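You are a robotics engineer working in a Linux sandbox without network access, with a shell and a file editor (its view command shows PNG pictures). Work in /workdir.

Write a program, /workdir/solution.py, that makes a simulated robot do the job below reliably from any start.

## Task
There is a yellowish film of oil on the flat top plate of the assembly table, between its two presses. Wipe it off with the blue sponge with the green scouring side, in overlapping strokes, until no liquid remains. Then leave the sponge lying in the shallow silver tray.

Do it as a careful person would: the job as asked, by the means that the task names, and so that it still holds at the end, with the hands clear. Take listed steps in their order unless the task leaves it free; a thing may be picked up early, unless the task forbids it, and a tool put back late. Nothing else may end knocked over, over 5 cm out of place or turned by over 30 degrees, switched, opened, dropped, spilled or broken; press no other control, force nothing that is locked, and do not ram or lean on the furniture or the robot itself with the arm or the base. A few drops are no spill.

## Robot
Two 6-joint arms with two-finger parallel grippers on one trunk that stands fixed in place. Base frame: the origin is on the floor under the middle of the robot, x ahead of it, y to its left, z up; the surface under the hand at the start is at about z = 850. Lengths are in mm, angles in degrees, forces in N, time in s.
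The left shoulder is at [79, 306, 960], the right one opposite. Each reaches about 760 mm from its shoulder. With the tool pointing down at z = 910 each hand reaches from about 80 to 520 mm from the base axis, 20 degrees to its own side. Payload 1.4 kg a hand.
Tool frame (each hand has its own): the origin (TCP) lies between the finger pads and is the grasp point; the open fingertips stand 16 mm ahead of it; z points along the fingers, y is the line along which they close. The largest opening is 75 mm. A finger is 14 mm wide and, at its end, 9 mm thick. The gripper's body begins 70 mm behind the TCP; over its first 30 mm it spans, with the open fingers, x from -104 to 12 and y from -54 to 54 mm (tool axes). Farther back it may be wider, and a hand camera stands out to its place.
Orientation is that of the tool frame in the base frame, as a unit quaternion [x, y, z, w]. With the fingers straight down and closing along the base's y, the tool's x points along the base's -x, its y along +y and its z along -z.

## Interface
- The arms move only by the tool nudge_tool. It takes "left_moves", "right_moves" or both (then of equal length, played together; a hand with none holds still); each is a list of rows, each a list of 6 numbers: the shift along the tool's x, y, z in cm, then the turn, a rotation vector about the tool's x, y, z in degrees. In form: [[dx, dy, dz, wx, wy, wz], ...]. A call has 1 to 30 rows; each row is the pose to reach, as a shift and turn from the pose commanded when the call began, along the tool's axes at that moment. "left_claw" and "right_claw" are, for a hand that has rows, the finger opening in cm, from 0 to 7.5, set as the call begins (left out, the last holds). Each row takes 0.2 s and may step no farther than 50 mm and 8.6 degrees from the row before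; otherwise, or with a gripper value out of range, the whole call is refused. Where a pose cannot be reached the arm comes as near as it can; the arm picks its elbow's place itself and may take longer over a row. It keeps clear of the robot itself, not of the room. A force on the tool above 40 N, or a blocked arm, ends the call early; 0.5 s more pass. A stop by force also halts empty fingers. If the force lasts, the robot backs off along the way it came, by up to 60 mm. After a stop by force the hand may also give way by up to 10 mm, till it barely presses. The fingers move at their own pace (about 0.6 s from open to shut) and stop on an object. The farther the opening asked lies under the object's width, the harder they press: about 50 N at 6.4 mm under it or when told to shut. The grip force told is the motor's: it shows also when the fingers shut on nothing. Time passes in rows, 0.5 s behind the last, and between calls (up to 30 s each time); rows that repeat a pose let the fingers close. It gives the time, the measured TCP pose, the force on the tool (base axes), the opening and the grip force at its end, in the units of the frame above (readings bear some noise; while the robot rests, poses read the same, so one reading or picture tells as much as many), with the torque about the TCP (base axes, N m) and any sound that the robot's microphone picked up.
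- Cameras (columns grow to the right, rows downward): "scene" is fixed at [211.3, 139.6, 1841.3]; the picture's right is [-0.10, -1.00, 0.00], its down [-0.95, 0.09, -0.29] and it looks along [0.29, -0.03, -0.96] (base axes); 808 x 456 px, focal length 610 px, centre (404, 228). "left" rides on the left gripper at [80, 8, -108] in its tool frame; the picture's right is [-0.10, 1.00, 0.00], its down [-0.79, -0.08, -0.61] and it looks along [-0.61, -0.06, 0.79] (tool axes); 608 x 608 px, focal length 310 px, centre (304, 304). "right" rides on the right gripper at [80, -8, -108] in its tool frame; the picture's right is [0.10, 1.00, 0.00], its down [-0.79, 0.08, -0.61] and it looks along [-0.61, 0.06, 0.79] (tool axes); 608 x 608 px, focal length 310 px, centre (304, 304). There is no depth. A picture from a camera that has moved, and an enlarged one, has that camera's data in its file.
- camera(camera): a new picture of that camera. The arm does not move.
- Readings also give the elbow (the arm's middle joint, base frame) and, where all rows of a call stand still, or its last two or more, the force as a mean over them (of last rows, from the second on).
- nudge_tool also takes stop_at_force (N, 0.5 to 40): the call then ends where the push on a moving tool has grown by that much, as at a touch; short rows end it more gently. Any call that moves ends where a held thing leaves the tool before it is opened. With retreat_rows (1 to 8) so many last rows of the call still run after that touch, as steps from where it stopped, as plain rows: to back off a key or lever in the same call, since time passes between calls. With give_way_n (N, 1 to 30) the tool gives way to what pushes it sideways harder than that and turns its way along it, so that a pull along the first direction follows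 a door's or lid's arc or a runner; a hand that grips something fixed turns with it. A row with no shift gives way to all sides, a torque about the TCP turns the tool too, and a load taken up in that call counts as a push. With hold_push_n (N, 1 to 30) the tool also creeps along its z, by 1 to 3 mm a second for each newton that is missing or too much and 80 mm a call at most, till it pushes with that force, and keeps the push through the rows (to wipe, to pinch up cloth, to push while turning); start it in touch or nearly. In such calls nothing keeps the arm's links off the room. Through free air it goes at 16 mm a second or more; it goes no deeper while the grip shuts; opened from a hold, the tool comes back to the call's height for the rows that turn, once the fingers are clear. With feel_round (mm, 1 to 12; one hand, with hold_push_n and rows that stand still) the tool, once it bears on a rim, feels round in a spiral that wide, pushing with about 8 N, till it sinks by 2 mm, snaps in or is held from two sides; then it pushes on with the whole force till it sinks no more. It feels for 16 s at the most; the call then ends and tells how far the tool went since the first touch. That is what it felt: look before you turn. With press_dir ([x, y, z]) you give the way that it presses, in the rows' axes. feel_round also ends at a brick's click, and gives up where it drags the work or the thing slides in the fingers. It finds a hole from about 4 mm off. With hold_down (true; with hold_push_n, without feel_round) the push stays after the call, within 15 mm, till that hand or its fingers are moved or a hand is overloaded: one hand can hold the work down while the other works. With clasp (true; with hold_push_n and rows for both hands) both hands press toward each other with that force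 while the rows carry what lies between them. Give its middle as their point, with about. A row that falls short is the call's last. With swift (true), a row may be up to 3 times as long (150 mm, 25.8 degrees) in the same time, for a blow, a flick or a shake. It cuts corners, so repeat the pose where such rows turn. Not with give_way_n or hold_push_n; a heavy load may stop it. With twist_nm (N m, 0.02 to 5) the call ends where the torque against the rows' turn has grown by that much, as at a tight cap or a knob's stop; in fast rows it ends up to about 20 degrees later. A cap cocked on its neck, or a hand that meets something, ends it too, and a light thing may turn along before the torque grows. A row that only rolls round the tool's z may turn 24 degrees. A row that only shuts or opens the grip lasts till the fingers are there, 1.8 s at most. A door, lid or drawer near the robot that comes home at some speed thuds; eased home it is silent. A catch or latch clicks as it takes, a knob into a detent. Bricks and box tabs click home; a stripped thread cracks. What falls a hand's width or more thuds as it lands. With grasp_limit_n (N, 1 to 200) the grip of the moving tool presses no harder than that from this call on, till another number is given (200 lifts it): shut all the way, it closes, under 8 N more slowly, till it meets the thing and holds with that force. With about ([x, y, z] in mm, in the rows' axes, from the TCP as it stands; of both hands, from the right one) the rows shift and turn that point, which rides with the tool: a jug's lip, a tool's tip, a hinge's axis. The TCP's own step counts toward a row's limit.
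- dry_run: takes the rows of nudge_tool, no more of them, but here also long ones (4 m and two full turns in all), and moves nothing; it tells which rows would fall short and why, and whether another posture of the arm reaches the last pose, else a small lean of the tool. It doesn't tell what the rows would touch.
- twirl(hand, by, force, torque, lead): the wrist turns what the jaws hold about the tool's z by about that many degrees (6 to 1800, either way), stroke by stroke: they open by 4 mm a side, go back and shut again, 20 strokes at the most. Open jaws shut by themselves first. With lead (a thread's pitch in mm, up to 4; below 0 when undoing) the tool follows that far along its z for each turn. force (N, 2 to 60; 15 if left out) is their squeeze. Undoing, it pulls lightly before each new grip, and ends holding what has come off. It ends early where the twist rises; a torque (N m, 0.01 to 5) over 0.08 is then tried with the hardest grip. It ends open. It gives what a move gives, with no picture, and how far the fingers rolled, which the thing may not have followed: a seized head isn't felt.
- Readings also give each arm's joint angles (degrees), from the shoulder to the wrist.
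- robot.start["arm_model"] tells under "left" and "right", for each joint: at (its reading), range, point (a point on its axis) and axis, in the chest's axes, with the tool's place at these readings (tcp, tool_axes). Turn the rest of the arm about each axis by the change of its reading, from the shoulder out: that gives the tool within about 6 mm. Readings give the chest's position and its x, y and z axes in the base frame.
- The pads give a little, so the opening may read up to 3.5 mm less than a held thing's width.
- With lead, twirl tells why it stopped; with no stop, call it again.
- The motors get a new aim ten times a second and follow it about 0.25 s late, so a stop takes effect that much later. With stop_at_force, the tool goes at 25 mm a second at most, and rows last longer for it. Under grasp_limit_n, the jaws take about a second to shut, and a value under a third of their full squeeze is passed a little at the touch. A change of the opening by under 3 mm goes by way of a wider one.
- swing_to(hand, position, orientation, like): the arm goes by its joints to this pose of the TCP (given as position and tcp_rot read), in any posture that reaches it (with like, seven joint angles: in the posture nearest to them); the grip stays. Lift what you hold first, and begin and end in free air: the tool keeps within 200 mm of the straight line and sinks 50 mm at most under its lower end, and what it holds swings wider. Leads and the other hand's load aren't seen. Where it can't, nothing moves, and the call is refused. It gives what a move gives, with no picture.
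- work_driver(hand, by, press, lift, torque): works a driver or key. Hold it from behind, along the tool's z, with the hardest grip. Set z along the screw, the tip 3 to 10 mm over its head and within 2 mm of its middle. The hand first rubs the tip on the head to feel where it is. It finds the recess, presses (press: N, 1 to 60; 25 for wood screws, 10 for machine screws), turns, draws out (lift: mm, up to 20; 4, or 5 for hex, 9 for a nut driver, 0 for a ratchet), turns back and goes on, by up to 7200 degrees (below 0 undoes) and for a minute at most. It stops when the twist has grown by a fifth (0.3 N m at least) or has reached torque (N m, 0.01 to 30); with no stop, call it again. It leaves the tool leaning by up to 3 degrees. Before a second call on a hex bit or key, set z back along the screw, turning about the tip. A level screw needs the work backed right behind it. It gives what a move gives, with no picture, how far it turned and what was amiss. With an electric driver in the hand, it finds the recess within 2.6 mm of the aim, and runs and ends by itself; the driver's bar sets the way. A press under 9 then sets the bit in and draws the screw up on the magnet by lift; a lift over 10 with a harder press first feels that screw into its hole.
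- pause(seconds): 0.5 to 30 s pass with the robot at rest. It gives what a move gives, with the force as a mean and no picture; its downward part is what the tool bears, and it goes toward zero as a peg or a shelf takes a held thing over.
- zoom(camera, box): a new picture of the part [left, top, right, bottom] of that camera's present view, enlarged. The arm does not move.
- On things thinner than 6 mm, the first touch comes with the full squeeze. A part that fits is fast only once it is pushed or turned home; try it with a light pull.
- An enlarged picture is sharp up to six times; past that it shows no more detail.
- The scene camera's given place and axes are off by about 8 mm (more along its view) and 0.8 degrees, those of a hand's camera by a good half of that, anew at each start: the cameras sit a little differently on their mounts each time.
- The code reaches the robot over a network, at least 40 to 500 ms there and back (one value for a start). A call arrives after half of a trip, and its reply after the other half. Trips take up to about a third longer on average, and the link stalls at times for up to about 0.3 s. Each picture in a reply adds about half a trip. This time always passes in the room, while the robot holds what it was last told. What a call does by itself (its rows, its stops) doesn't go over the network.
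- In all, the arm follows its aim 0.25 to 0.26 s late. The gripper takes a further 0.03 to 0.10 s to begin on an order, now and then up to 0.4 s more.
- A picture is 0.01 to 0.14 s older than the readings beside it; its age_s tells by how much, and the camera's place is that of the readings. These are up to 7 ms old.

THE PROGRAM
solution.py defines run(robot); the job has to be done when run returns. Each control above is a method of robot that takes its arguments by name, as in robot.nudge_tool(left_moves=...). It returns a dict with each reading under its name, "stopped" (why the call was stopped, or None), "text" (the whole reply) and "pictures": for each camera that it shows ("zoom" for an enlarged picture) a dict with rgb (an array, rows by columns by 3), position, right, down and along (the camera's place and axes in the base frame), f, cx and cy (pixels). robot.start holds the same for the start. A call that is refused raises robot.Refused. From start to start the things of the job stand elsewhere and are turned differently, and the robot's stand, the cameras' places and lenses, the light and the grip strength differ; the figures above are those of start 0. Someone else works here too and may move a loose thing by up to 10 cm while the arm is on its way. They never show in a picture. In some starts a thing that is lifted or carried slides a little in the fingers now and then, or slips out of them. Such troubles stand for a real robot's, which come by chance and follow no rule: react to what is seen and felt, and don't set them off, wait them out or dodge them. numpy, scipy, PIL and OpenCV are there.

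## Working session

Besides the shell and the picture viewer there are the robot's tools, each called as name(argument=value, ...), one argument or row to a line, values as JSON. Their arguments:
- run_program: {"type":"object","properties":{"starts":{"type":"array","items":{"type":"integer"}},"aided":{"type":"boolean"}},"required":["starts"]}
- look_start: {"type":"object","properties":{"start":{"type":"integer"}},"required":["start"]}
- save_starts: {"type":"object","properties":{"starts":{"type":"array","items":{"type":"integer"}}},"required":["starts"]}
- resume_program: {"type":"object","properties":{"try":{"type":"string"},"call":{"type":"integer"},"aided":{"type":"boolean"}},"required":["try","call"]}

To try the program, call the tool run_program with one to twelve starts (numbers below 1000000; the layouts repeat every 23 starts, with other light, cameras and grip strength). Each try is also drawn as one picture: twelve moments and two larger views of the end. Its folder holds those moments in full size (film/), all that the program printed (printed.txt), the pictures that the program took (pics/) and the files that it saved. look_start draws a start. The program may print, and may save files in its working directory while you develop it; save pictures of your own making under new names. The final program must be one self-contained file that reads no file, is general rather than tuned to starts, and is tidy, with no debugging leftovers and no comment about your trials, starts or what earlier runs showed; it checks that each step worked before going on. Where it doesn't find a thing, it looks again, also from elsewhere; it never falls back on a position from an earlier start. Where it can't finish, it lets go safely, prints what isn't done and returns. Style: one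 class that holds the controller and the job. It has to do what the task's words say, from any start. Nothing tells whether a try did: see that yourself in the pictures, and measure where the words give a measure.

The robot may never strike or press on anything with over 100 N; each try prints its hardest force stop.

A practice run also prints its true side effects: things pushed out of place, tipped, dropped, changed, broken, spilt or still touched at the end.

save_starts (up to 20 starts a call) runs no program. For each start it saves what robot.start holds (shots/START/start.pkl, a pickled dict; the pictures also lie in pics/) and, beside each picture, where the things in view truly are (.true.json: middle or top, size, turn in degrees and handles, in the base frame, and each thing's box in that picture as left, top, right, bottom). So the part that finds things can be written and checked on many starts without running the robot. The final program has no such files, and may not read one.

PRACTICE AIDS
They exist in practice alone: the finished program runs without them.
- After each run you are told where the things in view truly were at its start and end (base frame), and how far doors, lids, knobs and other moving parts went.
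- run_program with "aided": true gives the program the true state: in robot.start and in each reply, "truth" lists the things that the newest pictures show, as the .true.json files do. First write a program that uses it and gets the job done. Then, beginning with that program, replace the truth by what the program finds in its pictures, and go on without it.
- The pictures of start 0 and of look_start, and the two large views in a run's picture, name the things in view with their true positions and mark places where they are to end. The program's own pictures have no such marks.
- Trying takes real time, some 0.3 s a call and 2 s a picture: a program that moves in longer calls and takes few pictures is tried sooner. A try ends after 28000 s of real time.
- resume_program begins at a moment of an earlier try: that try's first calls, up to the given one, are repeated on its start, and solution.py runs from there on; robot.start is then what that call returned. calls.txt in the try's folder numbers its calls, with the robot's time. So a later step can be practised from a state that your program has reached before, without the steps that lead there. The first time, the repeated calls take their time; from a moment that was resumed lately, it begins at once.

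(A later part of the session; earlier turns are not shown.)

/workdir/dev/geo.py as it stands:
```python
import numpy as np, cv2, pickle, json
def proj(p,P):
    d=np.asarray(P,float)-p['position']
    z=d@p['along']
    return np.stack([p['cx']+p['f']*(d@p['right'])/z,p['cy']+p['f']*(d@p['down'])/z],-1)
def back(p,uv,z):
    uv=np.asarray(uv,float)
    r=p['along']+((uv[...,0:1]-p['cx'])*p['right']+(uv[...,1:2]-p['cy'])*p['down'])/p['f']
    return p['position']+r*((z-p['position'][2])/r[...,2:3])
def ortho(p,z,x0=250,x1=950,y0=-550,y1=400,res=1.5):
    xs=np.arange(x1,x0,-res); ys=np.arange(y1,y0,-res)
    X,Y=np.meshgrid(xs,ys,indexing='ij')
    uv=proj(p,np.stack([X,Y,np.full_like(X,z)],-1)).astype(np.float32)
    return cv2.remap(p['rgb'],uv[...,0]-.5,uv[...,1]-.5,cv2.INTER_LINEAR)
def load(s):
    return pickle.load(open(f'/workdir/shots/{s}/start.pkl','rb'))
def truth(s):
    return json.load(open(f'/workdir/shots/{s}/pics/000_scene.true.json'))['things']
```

View /workdir/dev/o0.png

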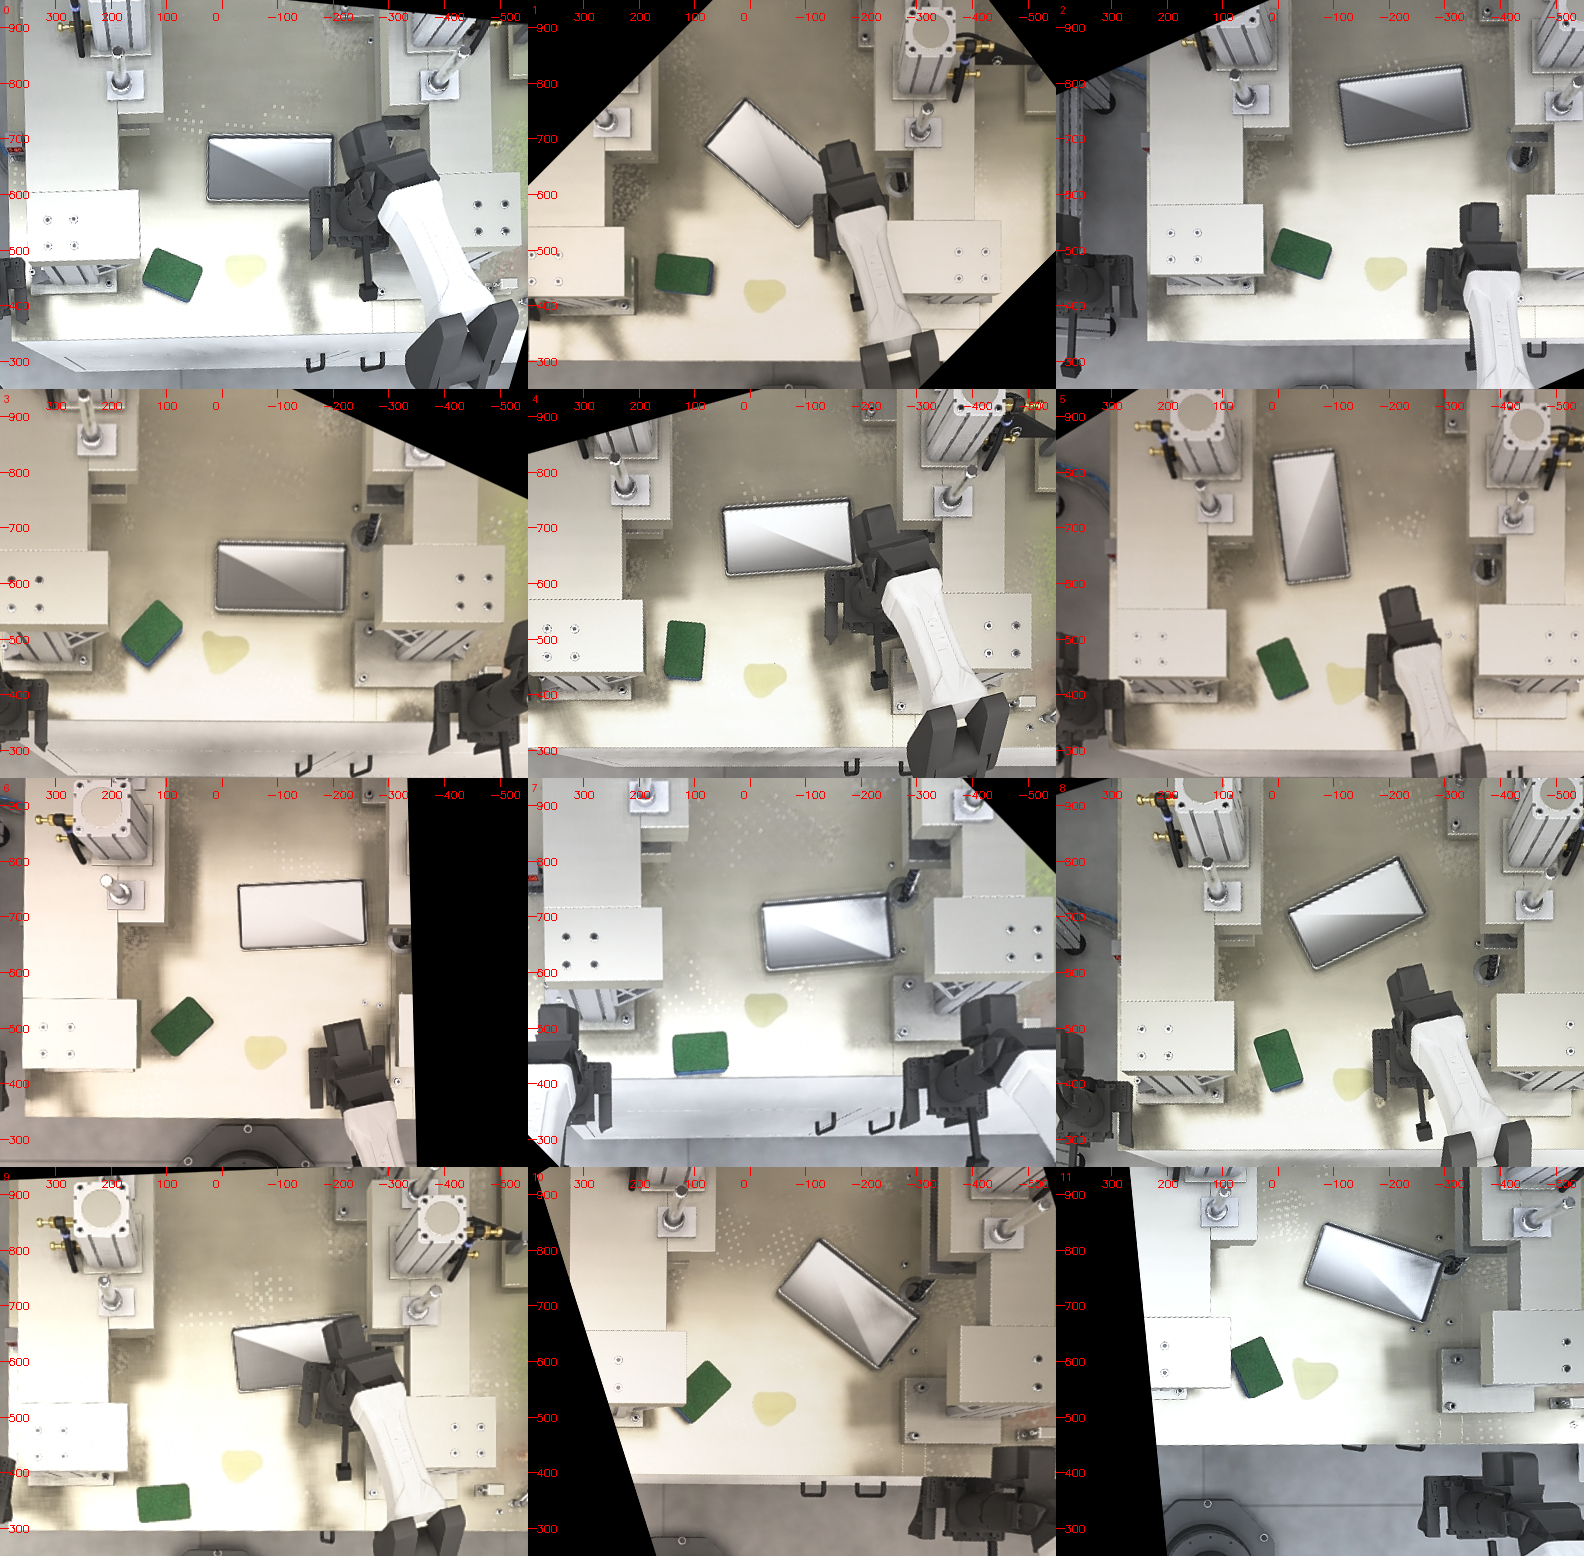

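View /workdir/dev/o1.png

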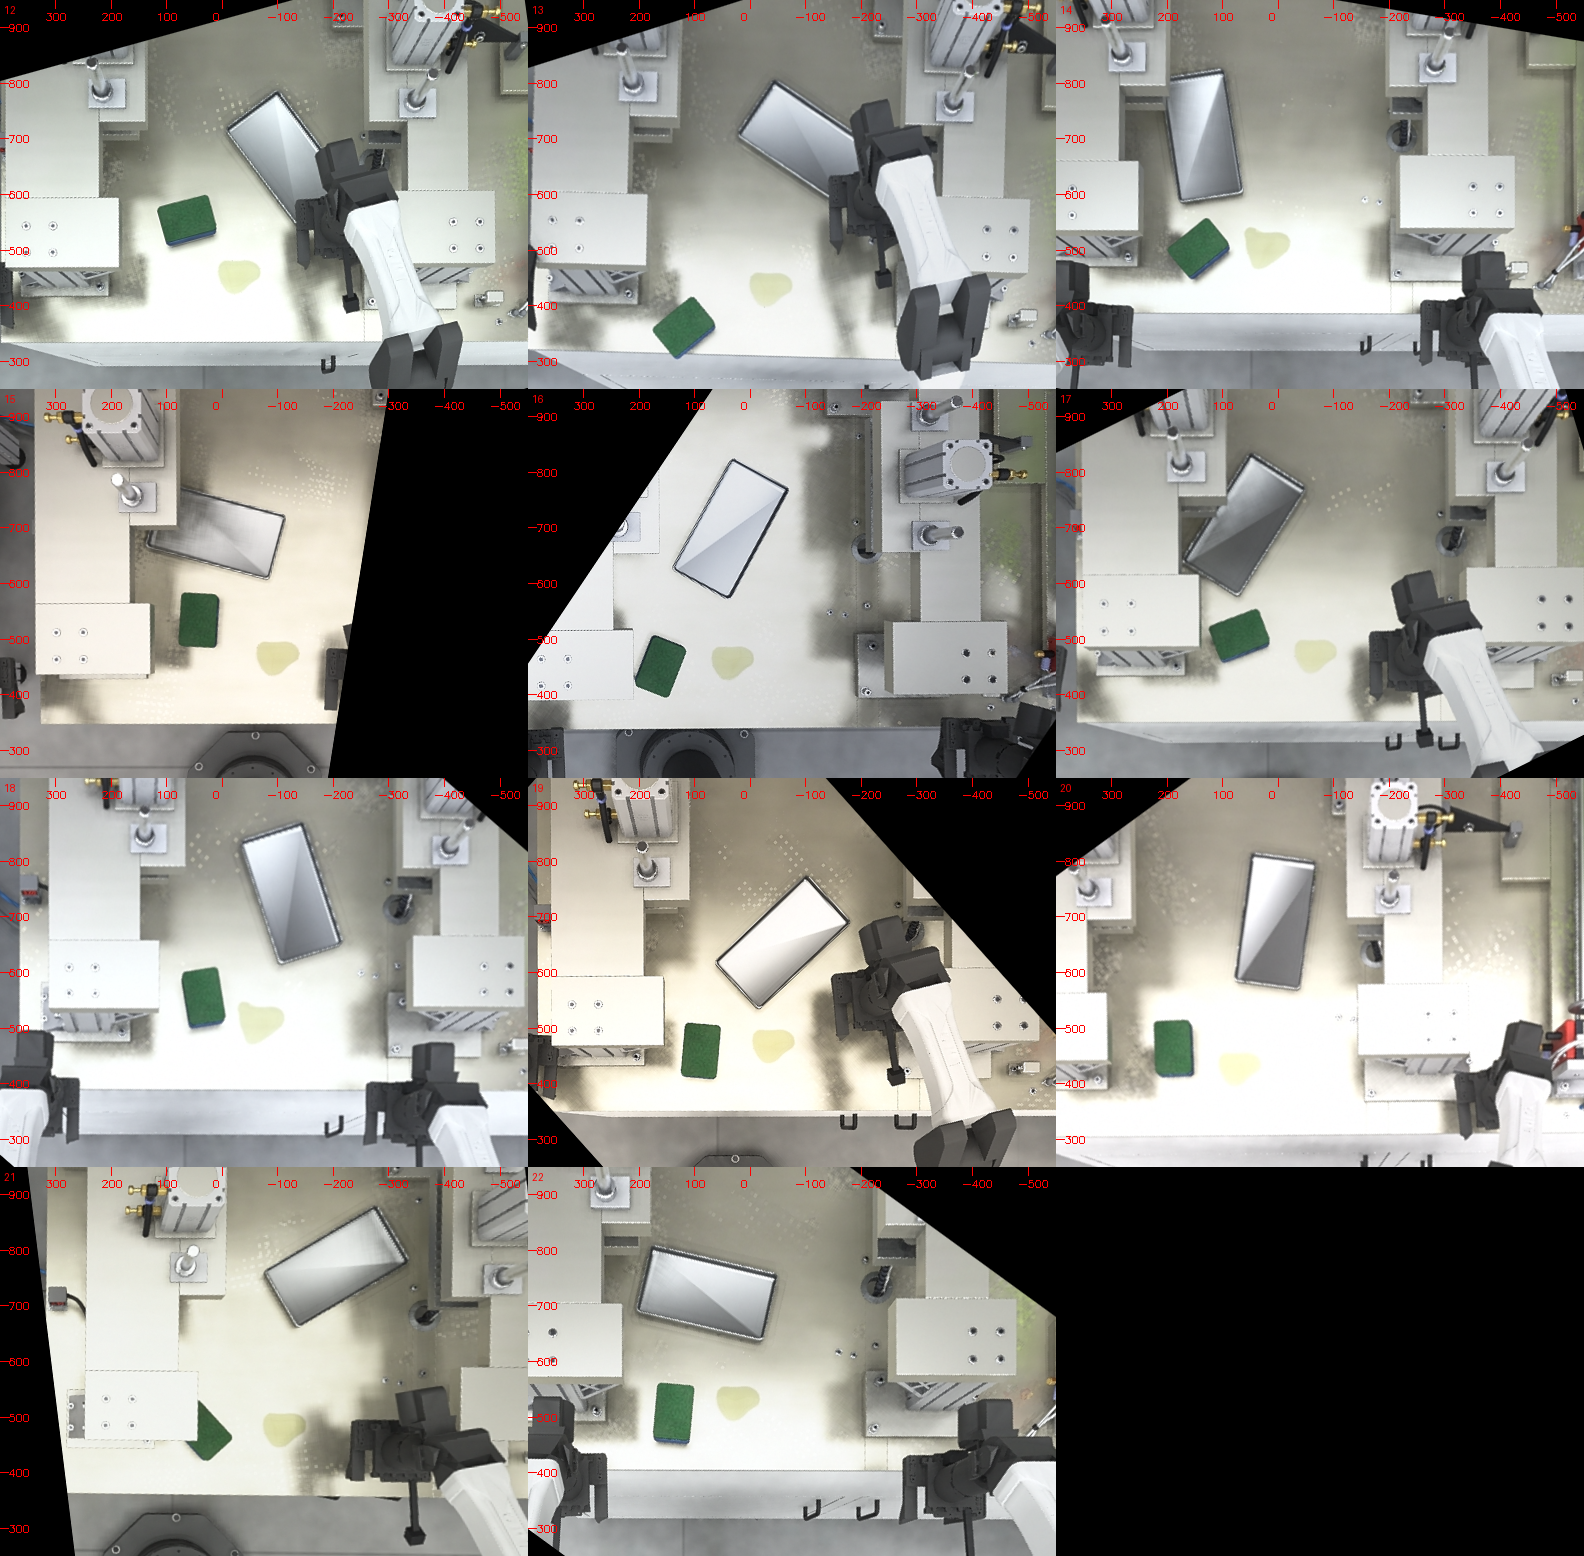

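```bash
cd /workdir; cat > solution.py <<'E'
import numpy as np
from scipy.spatial.transform import Rotation as Rot
def show(tag,r):
    print('---',tag); print(r['text']); print({k:v for k,v in r.items() if k not in('text','pictures')}.keys(), list(r.get('pictures',{}).keys()))
def run(robot):
    r=robot.nudge_tool(right_moves=[[0,0,-2*i,0,0,0] for i in range(1,6)]); show('up',r)
    print(r.get('truth'))
    r=robot.pause(seconds=1); show('pause',r)
    r=robot.nudge_tool(right_moves=[[2*i,2*i,0,0,0,0] for i in range(1,6)]+[[10,10,0,0,0,0]]*2); show('side',r)
    r=robot.dry_run(right_moves=[[-10*i,0,0,0,0,0] for i in range(1,6)]); show('dry',r)
    r=robot.camera(camera='scene'); show('cam',r)
    r=robot.camera(camera='right'); show('cam',r)
    r=robot.zoom(camera='scene',box=[370,200,550,300]); show('zoom',r)
    print({k:(v if k!='rgb' else v.shape) for k,v in r['pictures']['zoom'].items()})
    r=robot.zoom(camera='scene',box=[230,0,420,300]); show('zoom',r)
    print({k:(v if k!='rgb' else v.shape) for k,v in r['pictures']['zoom'].items()})
    R=Rot.from_euler('z',45,degrees=True)*Rot.from_euler('y',-35,degrees=True)*Rot.from_quat([0,1,0,0])
    r=robot.swing_to(hand='right',position=[420,0,960],orientation=list(R.as_quat())); show('swing',r); print(R.as_quat())
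    r=robot.camera(camera='scene'); r=robot.camera(camera='right'); r=robot.camera(camera='left')
    R=Rot.from_euler('z',-90,degrees=True)*Rot.from_euler('y',-40,degrees=True)*Rot.from_quat([0,1,0,0])
    r=robot.zoom(camera='scene',box=[370,150,670,400])
E
```

```text
(no output)
```

run_program(
  starts=[0],
  aided=true,
)

```text
start 0: the program ran to its end; ended at 12 s after 13 calls; force stops 0; side effects: sponge was laid on the spill, not wiped over it; picture: runs/003_start0/film.png
truly, at the start (base frame, mm): sponge middle [459.0, 102.0, 866.0]; weighing tray top [650.0, -79.0, 854.0], turned 88.0 degrees; weighing tray middle [650.0, -79.0, 858.0], turned 88.0 degrees; right press ram middle [778.0, -286.0, 948.0], slid to 0.0 (shut 0.0, open 50.0)
truly, at the end (base frame, mm): sponge middle [459.0, 102.0, 866.0]; weighing tray top [650.0, -79.0, 854.0], turned 88.0 degrees; weighing tray middle [650.0, -79.0, 858.0], turned 88.0 degrees; left press ram middle [795.0, 180.0, 950.0], slid to 0.0 (shut 0.0, open 50.0)
truly, parts that move: right press ram slides from 0 (shut) to 50 (open) mm: 0 at the start, 0 to 0 on the way, 0 at the end; left press ram slides from 0 (shut) to 50 (open) mm: 0 at the start, 0 to 0 on the way, 0 at the end
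', 'right_force', 'right_mean force', 'right_moment', 'right_opening', 'right_grip_force', 'right_joint angles', 'right_elbow', "right joints allow a turn about the tool's z of", 'chest position', 'chest axes', 'truth']) []
--- dry
right hand would fall short: row 1, 2, 3, 4, 5 (row 1: joint 4 at its end (1 is at the shoulder); short by 31.0 mm and 0.0 degrees; no clear posture reaches the last pose from here)
dict_keys(['stopped', 'right hand would fall short', 'truth']) []
--- cam
taken
dict_keys(['stopped', 'taken', 'truth']) ['scene']
--- cam
taken
dict_keys(['stopped', 'taken', 'truth']) ['right']
--- zoom
4.49 times; it has an f, cx and cy of its own
dict_keys(['stopped', '4.49 times; it has an f, cx and cy of its own', 'truth']) ['zoom']
{'position': array([ 211.3,  139.6, 1841.3]), 'right': array([-0.0981, -0.9952,  0.    ]), 'down': array([-0.9515,  0.0938, -0.2928]), 'along': array([ 0.2914, -0.0287, -0.9562]), 'f': 2738.5, 'cx': 152.6, 'cy': 129.2, 'age_s': 0.064, 'rgb': (456, 808, 3)}
--- zoom
1.52 times; it has an f, cx and cy of its own
dict_keys(['stopped', '1.52 times; it has an f, cx and cy of its own', 'truth']) ['zoom']
{'position': array([ 211.3,  139.6, 1841.3]), 'right': array([-0.0981, -0.9952,  0.    ]), 'down': array([-0.9515,  0.0938, -0.2928]), 'along': array([ 0.2914, -0.0287, -0.9562]), 'f': 927.3, 'cx': 524.1, 'cy': 346.6, 'age_s': 0.079, 'rgb': (456, 808, 3)}
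--- swing
time_s: 9.8
left_position: [378.3, 406.0, 886.6]
left_tcp_rot: [0.006, 1.0, -0.005, 0.001]
left_force: [0.7, -0.6, 0.9]
left_moment: [-0.01, -0.01, 0.03]
left_opening: 74.5
left_grip_force: 0.0
left_joint angles: [-16.5, 26.0, 0.0, 94.0, 60.1, 89.4, -17.2]
left_elbow: [190.8, 339.2, 1198.3]
right_position: [420.9, -0.2, 956.7]
right_tcp_rot: [-0.363, 0.883, 0.113, 0.273]
right_force: [1.4, 1.0, -1.1]
right_moment: [0.0, -0.01, -0.05]
right_opening: 75.1
right_grip_force: 0.1
right_joint angles: [39.0, 22.1, 0.0, 87.4, 36.3, 86.8, -4.7]
right_elbow: [152.4, -224.2, 1203.7]
chest position: [0.1, -0.0, 960.1]
chest axes: [[1.0, 0.0, 0.0], [0.0, 1.0, 0.0], [0.0, 0.0, 1.0]]
dict_keys(['stopped', 'time_s', 'left_position', 'left_tcp_rot', 'left_force', 'left_moment', 'left_opening', 'left_grip_force', 'left_joint angles', 'left_elbow', 'right_position', 'right_tcp_rot', 'right_force', 'right_moment', 'right_opening', 'right_grip_force', 'right_joint angles', 'right_elbow', 'chest position', 'chest axes', 'truth']) []
[-0.36497168  0.88111957  0.11507513  0.27781593]
```

```bash
cd /workdir; ls -R runs | head -70; head -c 5000 runs/003_start0/printed.txt; cat runs/003_start0/calls.txt
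```

```text
runs:
003_start0

runs/003_start0:
calls.txt
film
film.png
pics
printed.txt
solution.py

runs/003_start0/film:
00_0s.png
01_0s.png
02_6s.png
03_6s.png
04_6s.png
05_7s.png
06_7s.png
07_10s.png
08_10s.png
09_10s.png
10_12s.png
11_12s.png

runs/003_start0/pics:
000_left.json
000_left.png
000_right.json
000_right.png
000_scene.json
000_scene.png
006_scene.json
006_scene.png
007_right.json
007_right.png
008_zoom.json
008_zoom.png
009_zoom.json
009_zoom.png
011_scene.json
011_scene.png
012_right.json
012_right.png
013_left.json
013_left.png
014_zoom.json
014_zoom.png
--- up
time_s: 1.6
left_position: [378.4, 405.8, 886.6]
left_tcp_rot: [0.006, 1.0, -0.005, 0.001]
left_force: [0.0, -0.4, -0.4]
left_moment: [0.0, 0.0, 0.0]
left_opening: 74.5
left_grip_force: 0.0
left_joint angles: [-16.5, 26.0, 0.0, 94.0, 60.1, 89.4, -17.2]
left_elbow: [190.8, 339.2, 1198.3]
right_position: [481.5, -187.3, 925.9]
right_tcp_rot: [-0.008, 1.0, 0.011, -0.005]
right_force: [-7.5, -1.6, -8.5]
right_moment: [0.29, 0.02, -0.02]
right_opening: 75.1
right_grip_force: 0.0
right_joint angles: [13.2, 53.6, 0.0, 39.0, 87.6, 88.6, 12.3]
right_elbow: [286.0, -244.2, 1115.1]
right hand out of reach, approached as far as the arm can: row 4 (row 4: joint 4 at its end (1 is at the shoulder); short by 21.0 mm and 0.0 degrees)
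right joints allow a turn about the tool's z of: [100.0, -130.0]
chest position: [0.2, -0.0, 960.1]
chest axes: [[1.0, 0.0, -0.0001], [0.0, 1.0, 0.0], [0.0001, 0.0, 1.0]]
dict_keys(['stopped', 'time_s', 'left_position', 'left_tcp_rot', 'left_force', 'left_moment', 'left_opening', 'left_grip_force', 'left_joint angles', 'left_elbow', 'right_position', 'right_tcp_rot', 'right_force', 'right_moment', 'right_opening', 'right_grip_force', 'right_joint angles', 'right_elbow', 'right hand out of reach, approached as far as the arm can', "right joints allow a turn about the tool's z of", 'chest position', 'chest axes', 'truth']) []
[{'name': 'sponge', 'centre': [459.0, 102.0, 866.0], 'corners': [[505.0, 130.0, 879.0], [450.0, 155.0, 853.0], [413.0, 74.0, 853.0], [468.0, 49.0, 867.0]], 'top_z': 882.0}, {'name': 'weighing tray', 'top': [650.0, -79.0, 854.0], 'size': [224.0, 114.0], 'yaw': 88.0}, {'name': 'weighing tray', 'centre': [650.0, -79.0, 858.0], 'size': [230.0, 120.0, 16.0], 'yaw': 88.0, 'tilt': 0, 'foot_top_z': [850.0, 866.0]}, {'name': 'right press ram', 'centre': [778.0, -286.0, 948.0], 'moves': 'slides', 'axis': [0.0, 0.0, -1.0], 'now': 0.0, 'shut_open': [0.0, 50.0]}]
--- pause
time_s: 3.5
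left_position: [378.3, 405.8, 886.6]
left_tcp_rot: [0.006, 1.0, -0.005, 0.001]
left_force: [0.0, 0.6, -0.6]
left_mean force: [0.29, 0.18, -0.1]
left_moment: [-0.01, 0.0, -0.03]
left_opening: 74.5
left_grip_force: 0.0
left_joint angles: [-16.5, 26.0, 0.0, 94.0, 60.1, 89.4, -17.2]
left_elbow: [190.8, 339.2, 1198.3]
right_position: [481.5, -187.2, 925.9]
right_tcp_rot: [-0.008, 1.0, 0.011, -0.005]
right_force: [-7.6, -1.6, -7.5]
right_mean force: [-7.54, -1.56, -7.9]
right_moment: [0.29, -0.13, -0.04]
right_opening: 75.1
right_grip_force: 0.1
right_joint angles: [13.2, 53.6, 0.0, 38.9, 87.6, 88.6, 12.3]
right_elbow: [286.0, -244.2, 1115.1]
chest position: [0.2, -0.0, 960.1]
chest axes: [[1.0, 0.0, -0.0001], [0.0, 1.0, 0.0001], [0.0001, -0.0001, 1.0]]
dict_keys(['stopped', 'time_s', 'left_position', 'left_tcp_rot', 'left_force', 'left_mean force', 'left_moment', 'left_opening', 'left_grip_force', 'left_joint angles', 'left_elbow', 'right_position', 'right_tcp_rot', 'right_force', 'right_mean force', 'right_moment', 'right_opening', 'right_grip_force', 'right_joint angles', 'right_elbow', 'chest position', 'chest axes', 'truth']) []
--- side
time_s: 5.8
left_position: [378.3, 405.8, 886.6]
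left_tcp_rot: [0.006, 1.0, -0.005, 0.001]
left_force: [-0.7, 0.3, -0.5]
left_mean force: [0.13, -0.27, -0.31]
left_moment: [0.01, -0.01, 0.02]
left_opening: 74.5
left_grip_force: 0.1
left_joint angles: [-16.5, 26.0, 0.0, 94.0, 60.1, 89.4, -17.2]
left_elbow: [190.8, 339.2, 1198.3]
right_position: [382.3, -92.3, 934.9]
right_tcp_rot: [-0.011, 1.0, 0.008, 0.008]
right_force: [4.2, 2.2, 0.6]
right_mean force: [5.95, 3.05, 1.14]
right_moment: [0.05, 0.05, 0.02]
right_opening: 75.1
right_grip_force: 0.1
right_joint angles: [29.5, 33.0, 0.0, 72.0, 73.7, 89.6, 28.3]
right_elbow: [202.6, -218.7, 1180.2]
right joints allow a turn about the tool's z of: [90.0, -150.0]
chest position: [0.1, -0.0, 960.1]
chest axes: [[1.0, 0.0, 0.0], [0.0, 1.0, 0.0], [0.0, 0.0, 1.0]]
dict_keys(['stopped', 'time_s', 'left_position', 'left_tcp_rot', 'left_force', 'left_mean force', 'left_moment', 'left_opening', 'left_grip_force', 'left_joint angles', 'left_elbow', 'right_position', 'right_tcp_rot', 'right_force', 'right_mean force', 'right_moment', 'right_opening', 'right_grip_force', 'right_joint angles', 'right_elbow', "right joints allow a turn about the tool's z of", 'chest position', 'chest axes', 'truth']) []
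--- dry
right hand would fall short: row 1, 2, 3, 4, 5 (row 1: joint 4 at its end (1 is at the shoulder); short by 31.0 mm and 0.0 degrees; no clear posture reaches the last pose from here)
dict_keys(['stopped', 'right hand would fall short', 'truth']) []
--- cam
taken
dict_keys(['stopped', 'taken', 'truth']) ['scene']
--- cam
taken
dict_keys(['stopped', 'taken', 'truth']) ['right']
--- zoom
4.49 times; it has an f, cx and cy of its own
dict_keys(['stopped', '4.49 times; it has an f, cx and cy of its own', 'truth']) ['zoom']
{'position': array([ 211.3,  139.6, 1841.3]), 'right': array([-0.0981, -0.9952,  0.    ]), 'down': array([-0.9515, 1 1.6 s nudge_tool
2 3.5 s pause
3 5.8 s nudge_tool
4 6.2 s dry_run
5 6.6 s camera
6 7.1 s camera
7 7.7 s zoom
8 8.3 s zoom
9 9.8 s swing_to
10 10.1 s camera
11 10.7 s camera
12 11.3 s camera
13 11.8 s zoom
```

View /workdir/runs/003_start0/film.png

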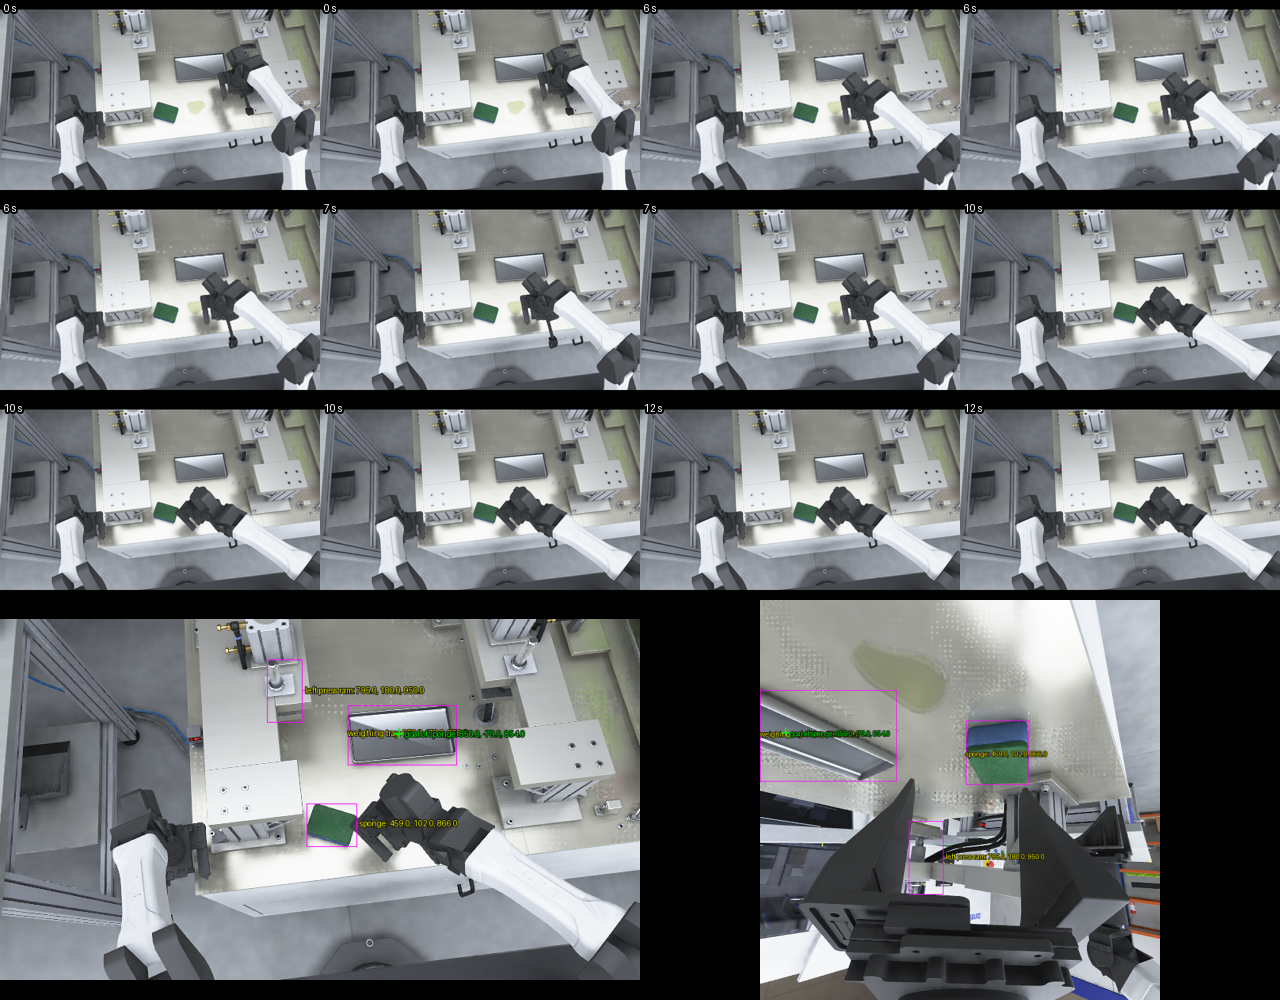

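View /workdir/runs/003_start0/pics/014_zoom.png

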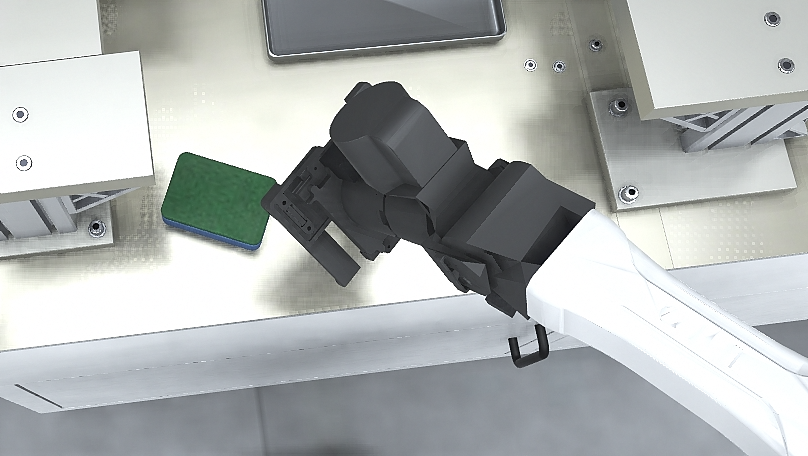

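```bash
cd /workdir; python3 - <<'E'
from PIL import Image
a=Image.open('runs/003_start0/pics/012_right.png').rotate(180); b=Image.open('runs/003_start0/pics/007_right.png').rotate(180); c=Image.open('runs/003_start0/pics/008_zoom.png')
M=Image.new('RGB',(1216,608+456)); M.paste(a,(0,0)); M.paste(b,(608,0)); M.paste(c,(0,608)); M.save('dev/a.png')
E
```

```text
(no output)
```

View /workdir/dev/a.png

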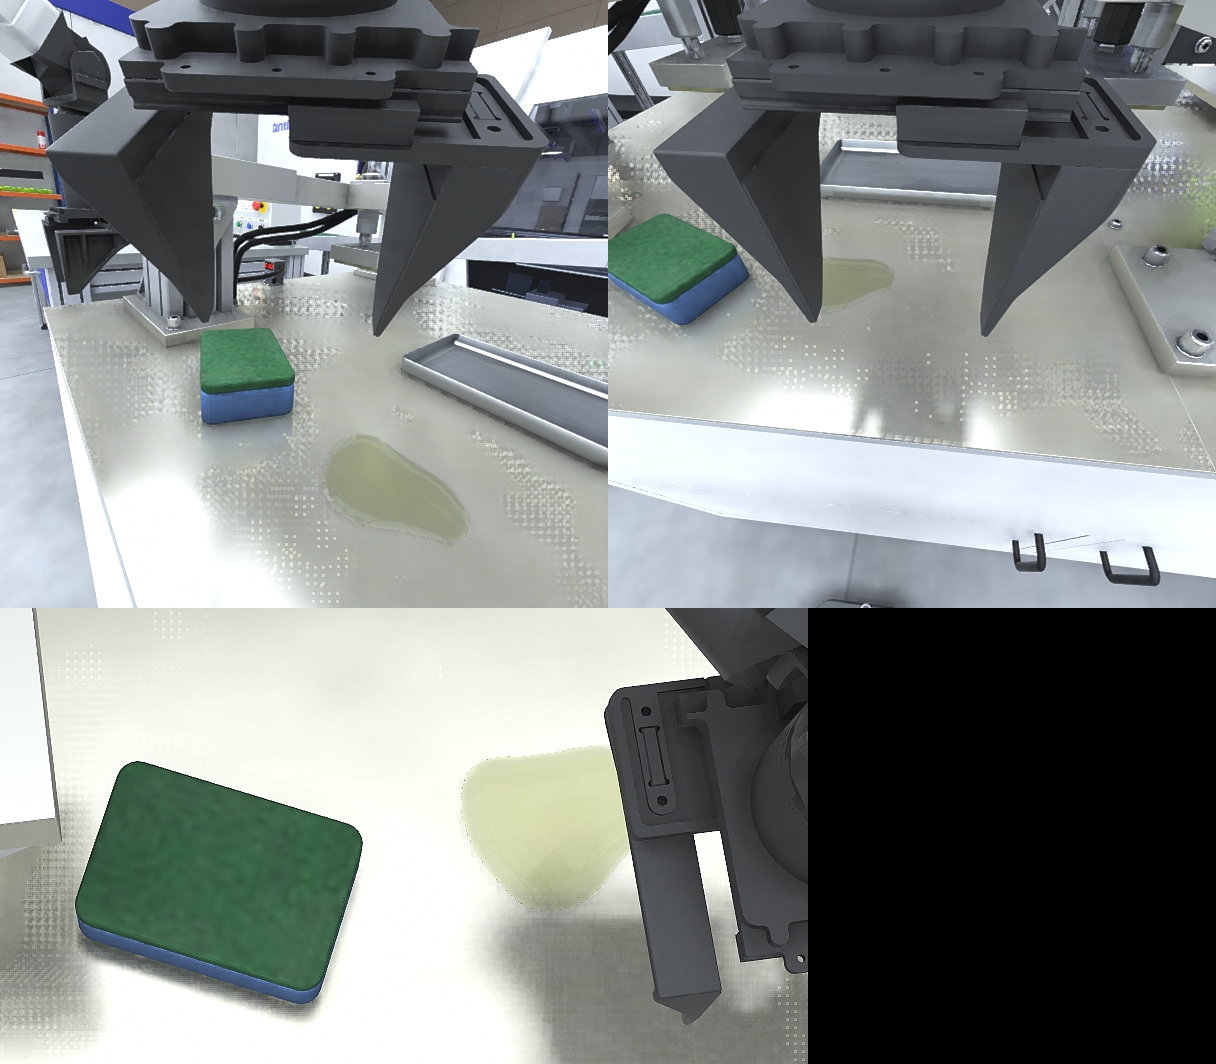

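save_starts(
  starts=[32,33,34,35,36,37,38,39,40,41,42,43,44,45,46,47,48,49,50,51],
)

```text
shots/32: start.pkl, pics/000_scene.true.json, pics/000_right.true.json, pics/000_left.true.json
shots/33: start.pkl, pics/000_scene.true.json, pics/000_right.true.json, pics/000_left.true.json
shots/34: start.pkl, pics/000_scene.true.json, pics/000_right.true.json, pics/000_left.true.json
shots/35: start.pkl, pics/000_scene.true.json, pics/000_right.true.json, pics/000_left.true.json
shots/36: start.pkl, pics/000_scene.true.json, pics/000_right.true.json, pics/000_left.true.json
shots/37: start.pkl, pics/000_scene.true.json, pics/000_right.true.json, pics/000_left.true.json
shots/38: start.pkl, pics/000_scene.true.json, pics/000_right.true.json, pics/000_left.true.json
shots/39: start.pkl, pics/000_scene.true.json, pics/000_right.true.json, pics/000_left.true.json
shots/40: start.pkl, pics/000_scene.true.json, pics/000_right.true.json, pics/000_left.true.json
shots/41: start.pkl, pics/000_scene.true.json, pics/000_right.true.json, pics/000_left.true.json
shots/42: start.pkl, pics/000_scene.true.json, pics/000_right.true.json, pics/000_left.true.json
shots/43: start.pkl, pics/000_scene.true.json, pics/000_right.true.json, pics/000_left.true.json
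shots/44: start.pkl, pics/000_scene.true.json, pics/000_right.true.json, pics/000_left.true.json
shots/45: start.pkl, pics/000_scene.true.json, pics/000_right.true.json, pics/000_left.true.json
shots/46: start.pkl, pics/000_scene.true.json, pics/000_right.true.json, pics/000_left.true.json
shots/47: start.pkl, pics/000_scene.true.json, pics/000_right.true.json, pics/000_left.true.json
shots/48: start.pkl, pics/000_scene.true.json, pics/000_right.true.json, pics/000_left.true.json
shots/49: start.pkl, pics/000_scene.true.json, pics/000_right.true.json, pics/000_left.true.json
shots/50: start.pkl, pics/000_scene.true.json, pics/000_right.true.json, pics/000_left.true.json
shots/51: start.pkl, pics/000_scene.true.json, pics/000_right.true.json, pics/000_left.true.json
```

```bash
cd /workdir/dev; cat >> geo.py <<'E'
OFF={0:(0,0),1:(-50,0),2:(0,-150),3:(0,50),4:(-50,0),5:(-50,-100),6:(0,-50),7:(50,0),8:(-50,-100),9:(-50,0),10:(50,0),11:(100,-50),12:(0,0),13:(-50,0),14:(50,50),15:(0,-50),16:(0,50),17:(0,-50),18:(50,-50),19:(0,0),20:(-50,100),21:(0,-50),22:(50,50)}
def off(s): return np.array([*OFF[s%23],0.])
E
cat > ba.py <<'E'
from geo import *
from scipy.spatial.transform import Rotation as Rot
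from scipy.optimize import least_squares
import scipy.sparse as sp
S=list(range(52))
cams=[];kps=[];des=[]
sift=cv2.SIFT_create(3000,contrastThreshold=0.02)
for s in S:
    p=dict(load(s)['pictures']['scene']); p['position']=p['position']-off(s); cams.append(p)
    g=cv2.cvtColor(p['rgb'],cv2.COLOR_RGB2GRAY)
    k,d=sift.detectAndCompute(g,None)
    kps.append(np.array([q.pt for q in k])+.25); des.append(d)
def ray(p,uv):
    r=p['along']+((uv[...,0:1]-p['cx'])*p['right']+(uv[...,1:2]-p['cy'])*p['down'])/p['f']
    return r/np.linalg.norm(r,axis=-1,keepdims=True)
par={}
def find(a):
    while par.setdefault(a,a)!=a: a=par[a]
    return a
bf=cv2.BFMatcher()
n=0
for i in range(len(S)):
  for j in range(i+1,len(S)):
    m=bf.knnMatch(des[i],des[j],k=2)
    m=np.array([(a.queryIdx,a.trainIdx) for a,b in m if a.distance<.7*b.distance]).reshape(-1,2)
    if len(m)<8: continue
    A=kps[i][m[:,0]];B=kps[j][m[:,1]]
    best=np.full(len(m),1e9)
    for z in range(840,1300,20):
        P=back(cams[i],A,z)
        e=np.linalg.norm(proj(cams[j],P)-B,axis=1)
        e[(P[:,0]<350)|(P[:,0]>1150)|(P[:,1]>380)|(P[:,1]<-700)]=1e9
        best=np.minimum(best,e)
    m=m[best<30]
    if len(m)<15: continue
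    F,inl=cv2.findFundamentalMat(kps[i][m[:,0]],kps[j][m[:,1]],cv2.FM_RANSAC,0.8)
    if F is None: continue
    for a,b in m[inl.ravel()>0]:
        par[find((i,a))]=find((j,b)); n+=1
tr={}
for a in list(par): tr.setdefault(find(a),[]).append(a)
tr=[t for t in tr.values() if len(t)>=4 and len({a for a,b in t})==len(t)]
print(n,len(tr))
pickle.dump((cams,kps,tr),open('tr.pkl','wb'))
E
time python3 ba.py
```

```text
13870 567
real	0m59.063s
user	1m35.328s
sys	0m5.815s
```

```bash
cd /workdir/dev; cat > ba2.py <<'E'
from geo import *
from scipy.spatial.transform import Rotation as Rot
from scipy.optimize import least_squares
import scipy.sparse as sp
cams,kps,tr=pickle.load(open('tr.pkl','rb'))
def ray(p,uv):
    r=p['along']+((uv[...,0:1]-p['cx'])*p['right']+(uv[...,1:2]-p['cy'])*p['down'])/p['f']
    return r/np.linalg.norm(r,axis=-1,keepdims=True)
def tri(obs,cams):
    A=np.zeros((3,3));b=np.zeros(3)
    for c,uv in obs:
        r=ray(cams[c],np.array(uv,float)); M=np.eye(3)-np.outer(r,r); A+=M;b+=M@cams[c]['position']
    return np.linalg.solve(A,b)
T=[[(c,kps[c][k]) for c,k in t] for t in tr]
P=np.array([tri(t,cams) for t in T])
ok=(P[:,2]>800)&(P[:,2]<1350)
T=[t for t,o in zip(T,ok) if o];P=P[ok]
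ci=np.array([c for t in T for c,_ in t]); pi=np.array([i for i,t in enumerate(T) for _ in t]); uv=np.array([u for t in T for _,u in t])
N=len(cams)
C0=np.array([p['position'] for p in cams]); R0=np.array([[p['right'],p['down'],p['along']] for p in cams]); f=np.array([p['f'] for p in cams])
def unpack(x):
    c=x[:6*N].reshape(N,6)
    return C0+c[:,:3]*8, R0@Rot.from_rotvec(c[:,3:]*np.radians(.6)).as_matrix(), x[6*N:].reshape(-1,3)*10
def res(x):
    C,R,P=unpack(x)
    d=np.einsum('nij,nj->ni',R[ci],P[pi]-C[ci])
    e=d[:,:2]/d[:,2:]*f[ci,None]+[404,228]-uv
    e=e/.4
    n=np.linalg.norm(e,axis=1,keepdims=True)+1e-9
    e=e*np.sqrt(2*np.log1p(n*n/2))/n if ROB else e*np.sqrt(2*(np.sqrt(1+n*n)-1))/n
    return np.r_[e.ravel(),x[:6*N]]
J=sp.lil_matrix((2*len(ci)+6*N,6*N+3*len(P)),dtype=int)
for k in range(len(ci)):
    J[2*k:2*k+2,6*ci[k]:6*ci[k]+6]=1; J[2*k:2*k+2,6*N+3*pi[k]:6*N+3*pi[k]+3]=1
for k in range(6*N): J[2*len(ci)+k,k]=1
x=np.r_[np.zeros(6*N),P.ravel()/10]
for ROB in (0,1):
    r=least_squares(res,x,jac_sparsity=J,max_nfev=80,x_scale='jac'); x=r.x; print(r.cost)
C,R,P=unpack(x)
e=np.linalg.norm(res(x)[:2*len(ci)].reshape(-1,2),axis=1)*.4
print(np.median(e),np.bincount(ci))
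print(np.std(x[:6*N].reshape(N,6),0)*[8,8,8,.6,.6,.6])
for i,p in enumerate(cams):
    p['position']=C[i];p['right'],p['down'],p['along']=R[i]
pickle.dump(cams,open('cams.pkl','wb'))
for i in np.argsort([-len(t) for t in T])[:50]: print(len(T[i]),P[i].round(1))
E
time python3 ba2.py
```

```text
14182.749223915513
4313.7389975415235
0.31939702989803737 [ 77  53 114  88 108 147  45  79 118 148  61  41 107  94 106  64   1 117
 130  78  77  26  77  14  49 149  58 110  13  89 107 142  88  33  65  95
   2  70 142  63  68  83  68  71 138  66  75  75  94  74  63 134]
[4.88444645 4.74395086 9.13173392 0.49877727 0.35949339 0.42823961]
38 [ 748.7  235.4 1038.3]
31 [ 710.4  152.8 1042.4]
30 [ 682.6 -239.4 1026. ]
29 [ 725.7  219.7 1031.1]
27 [ 748.4 -260.7 1066.6]
26 [ 672.  -307.7 1041.7]
26 [ 751.6  161.3 1137.6]
25 [ 419.2 -543.4  879. ]
25 [ 752.   176.7 1079.1]
24 [ 743.5 -362.4 1024.4]
23 [ 750.7  151.6 1040.5]
23 [ 656.8 -274.2 1000.3]
23 [ 776.   235.7 1125. ]
22 [ 751.5  193.6 1137.8]
22 [ 474.  -561.8  910.7]
22 [ 780.   240.5 1130.2]
22 [ 698.7 -268.7 1042.2]
22 [ 734.  -337.3 1038.7]
21 [ 764.9 -246.  1047.2]
21 [ 686.8  153.6 1042. ]
21 [ 679.3  137.  1046.5]
20 [ 760.5 -344.2 1036.4]
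20 [ 771.8  141.7 1138.2]
20 [ 760.7  194.9 1139.2]
19 [ 817.1  148.7 1139.5]
19 [ 750.3 -251.2 1042.8]
18 [ 759.6  205.9 1139.9]
18 [ 753.6  153.6 1137.5]
18 [ 454.6 -561.5  905.3]
18 [ 420.6 -547.2  885.3]
17 [ 424.6 -456.7  897.5]
17 [ 741.7 -284.7 1078.8]
17 [ 488.4 -393.5 1040.4]
17 [ 749.2 -261.2 1065.4]
17 [ 415.9 -545.7  881.2]
17 [ 759.   159.5 1141.7]
17 [ 772.   141.8 1137.9]
17 [ 764.9  211.8 1138.7]
17 [ 697.1  188.3 1054.4]
17 [ 741.9 -298.  1138.3]
17 [ 936.8 -204.1  874. ]
17 [ 535.9 -390.5 1039.9]
17 [ 915.4 -197.4  865.1]
17 [ 755.5  142.6 1139.4]
17 [ 685.3  190.9 1041.5]
17 [ 699.5  166.1 1055.8]
16 [ 788.6  177.8 1138. ]
16 [ 764.5  256.5 1045.4]
16 [ 796.9 -307.6 1140.5]
16 [ 811.   211.3 1139.1]
real	0m11.330s
user	0m10.192s
sys	0m1.194s
```

```bash
cd /workdir/dev; cat > mos.py <<'E'
from geo import *
import sys
from PIL import Image
cams=pickle.load(open('cams.pkl','rb'))
good=[i for i in range(52) if i not in(16,36,23,28,21)]
def mos(z,x0=300,x1=1100,y0=-620,y1=400,res=.7):
    st=[]
    for i in good:
        o=ortho(cams[i],z,x0,x1,y0,y1,res)
        g=cv2.cvtColor(o,cv2.COLOR_RGB2GRAY).astype(np.float16); g[cv2.erode(o.max(2),np.ones((3,3)))==0]=np.nan
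        st.append(g)
    st=np.array(st); m=np.zeros(st.shape[1:],np.float32)
    for r in range(0,m.shape[0],100): m[r:r+100]=np.nanmedian(st[:,r:r+100].astype(np.float32),0)
    o=cv2.cvtColor(np.nan_to_num(m).astype(np.uint8),cv2.COLOR_GRAY2RGB)
    for x in range(x0,x1,50):
        for y in range(-600,y1,50): cv2.circle(o,(int((y1-y)/res),int((x1-x)/res)),1,(255,0,0),-1)
        cv2.putText(o,str(x),(0,int((x1-x)/res)+4),0,.4,(255,0,0))
    for y in range(-600,y1,50): cv2.putText(o,str(y),(int((y1-y)/res)-12,14),0,.4,(255,0,0))
    return o
for z in map(int,sys.argv[1:]): Image.fromarray(mos(z)).save(f'm{z}.png')
E
python3 mos.py 1040 862 2>/dev/null
```

```text
(no output)
```

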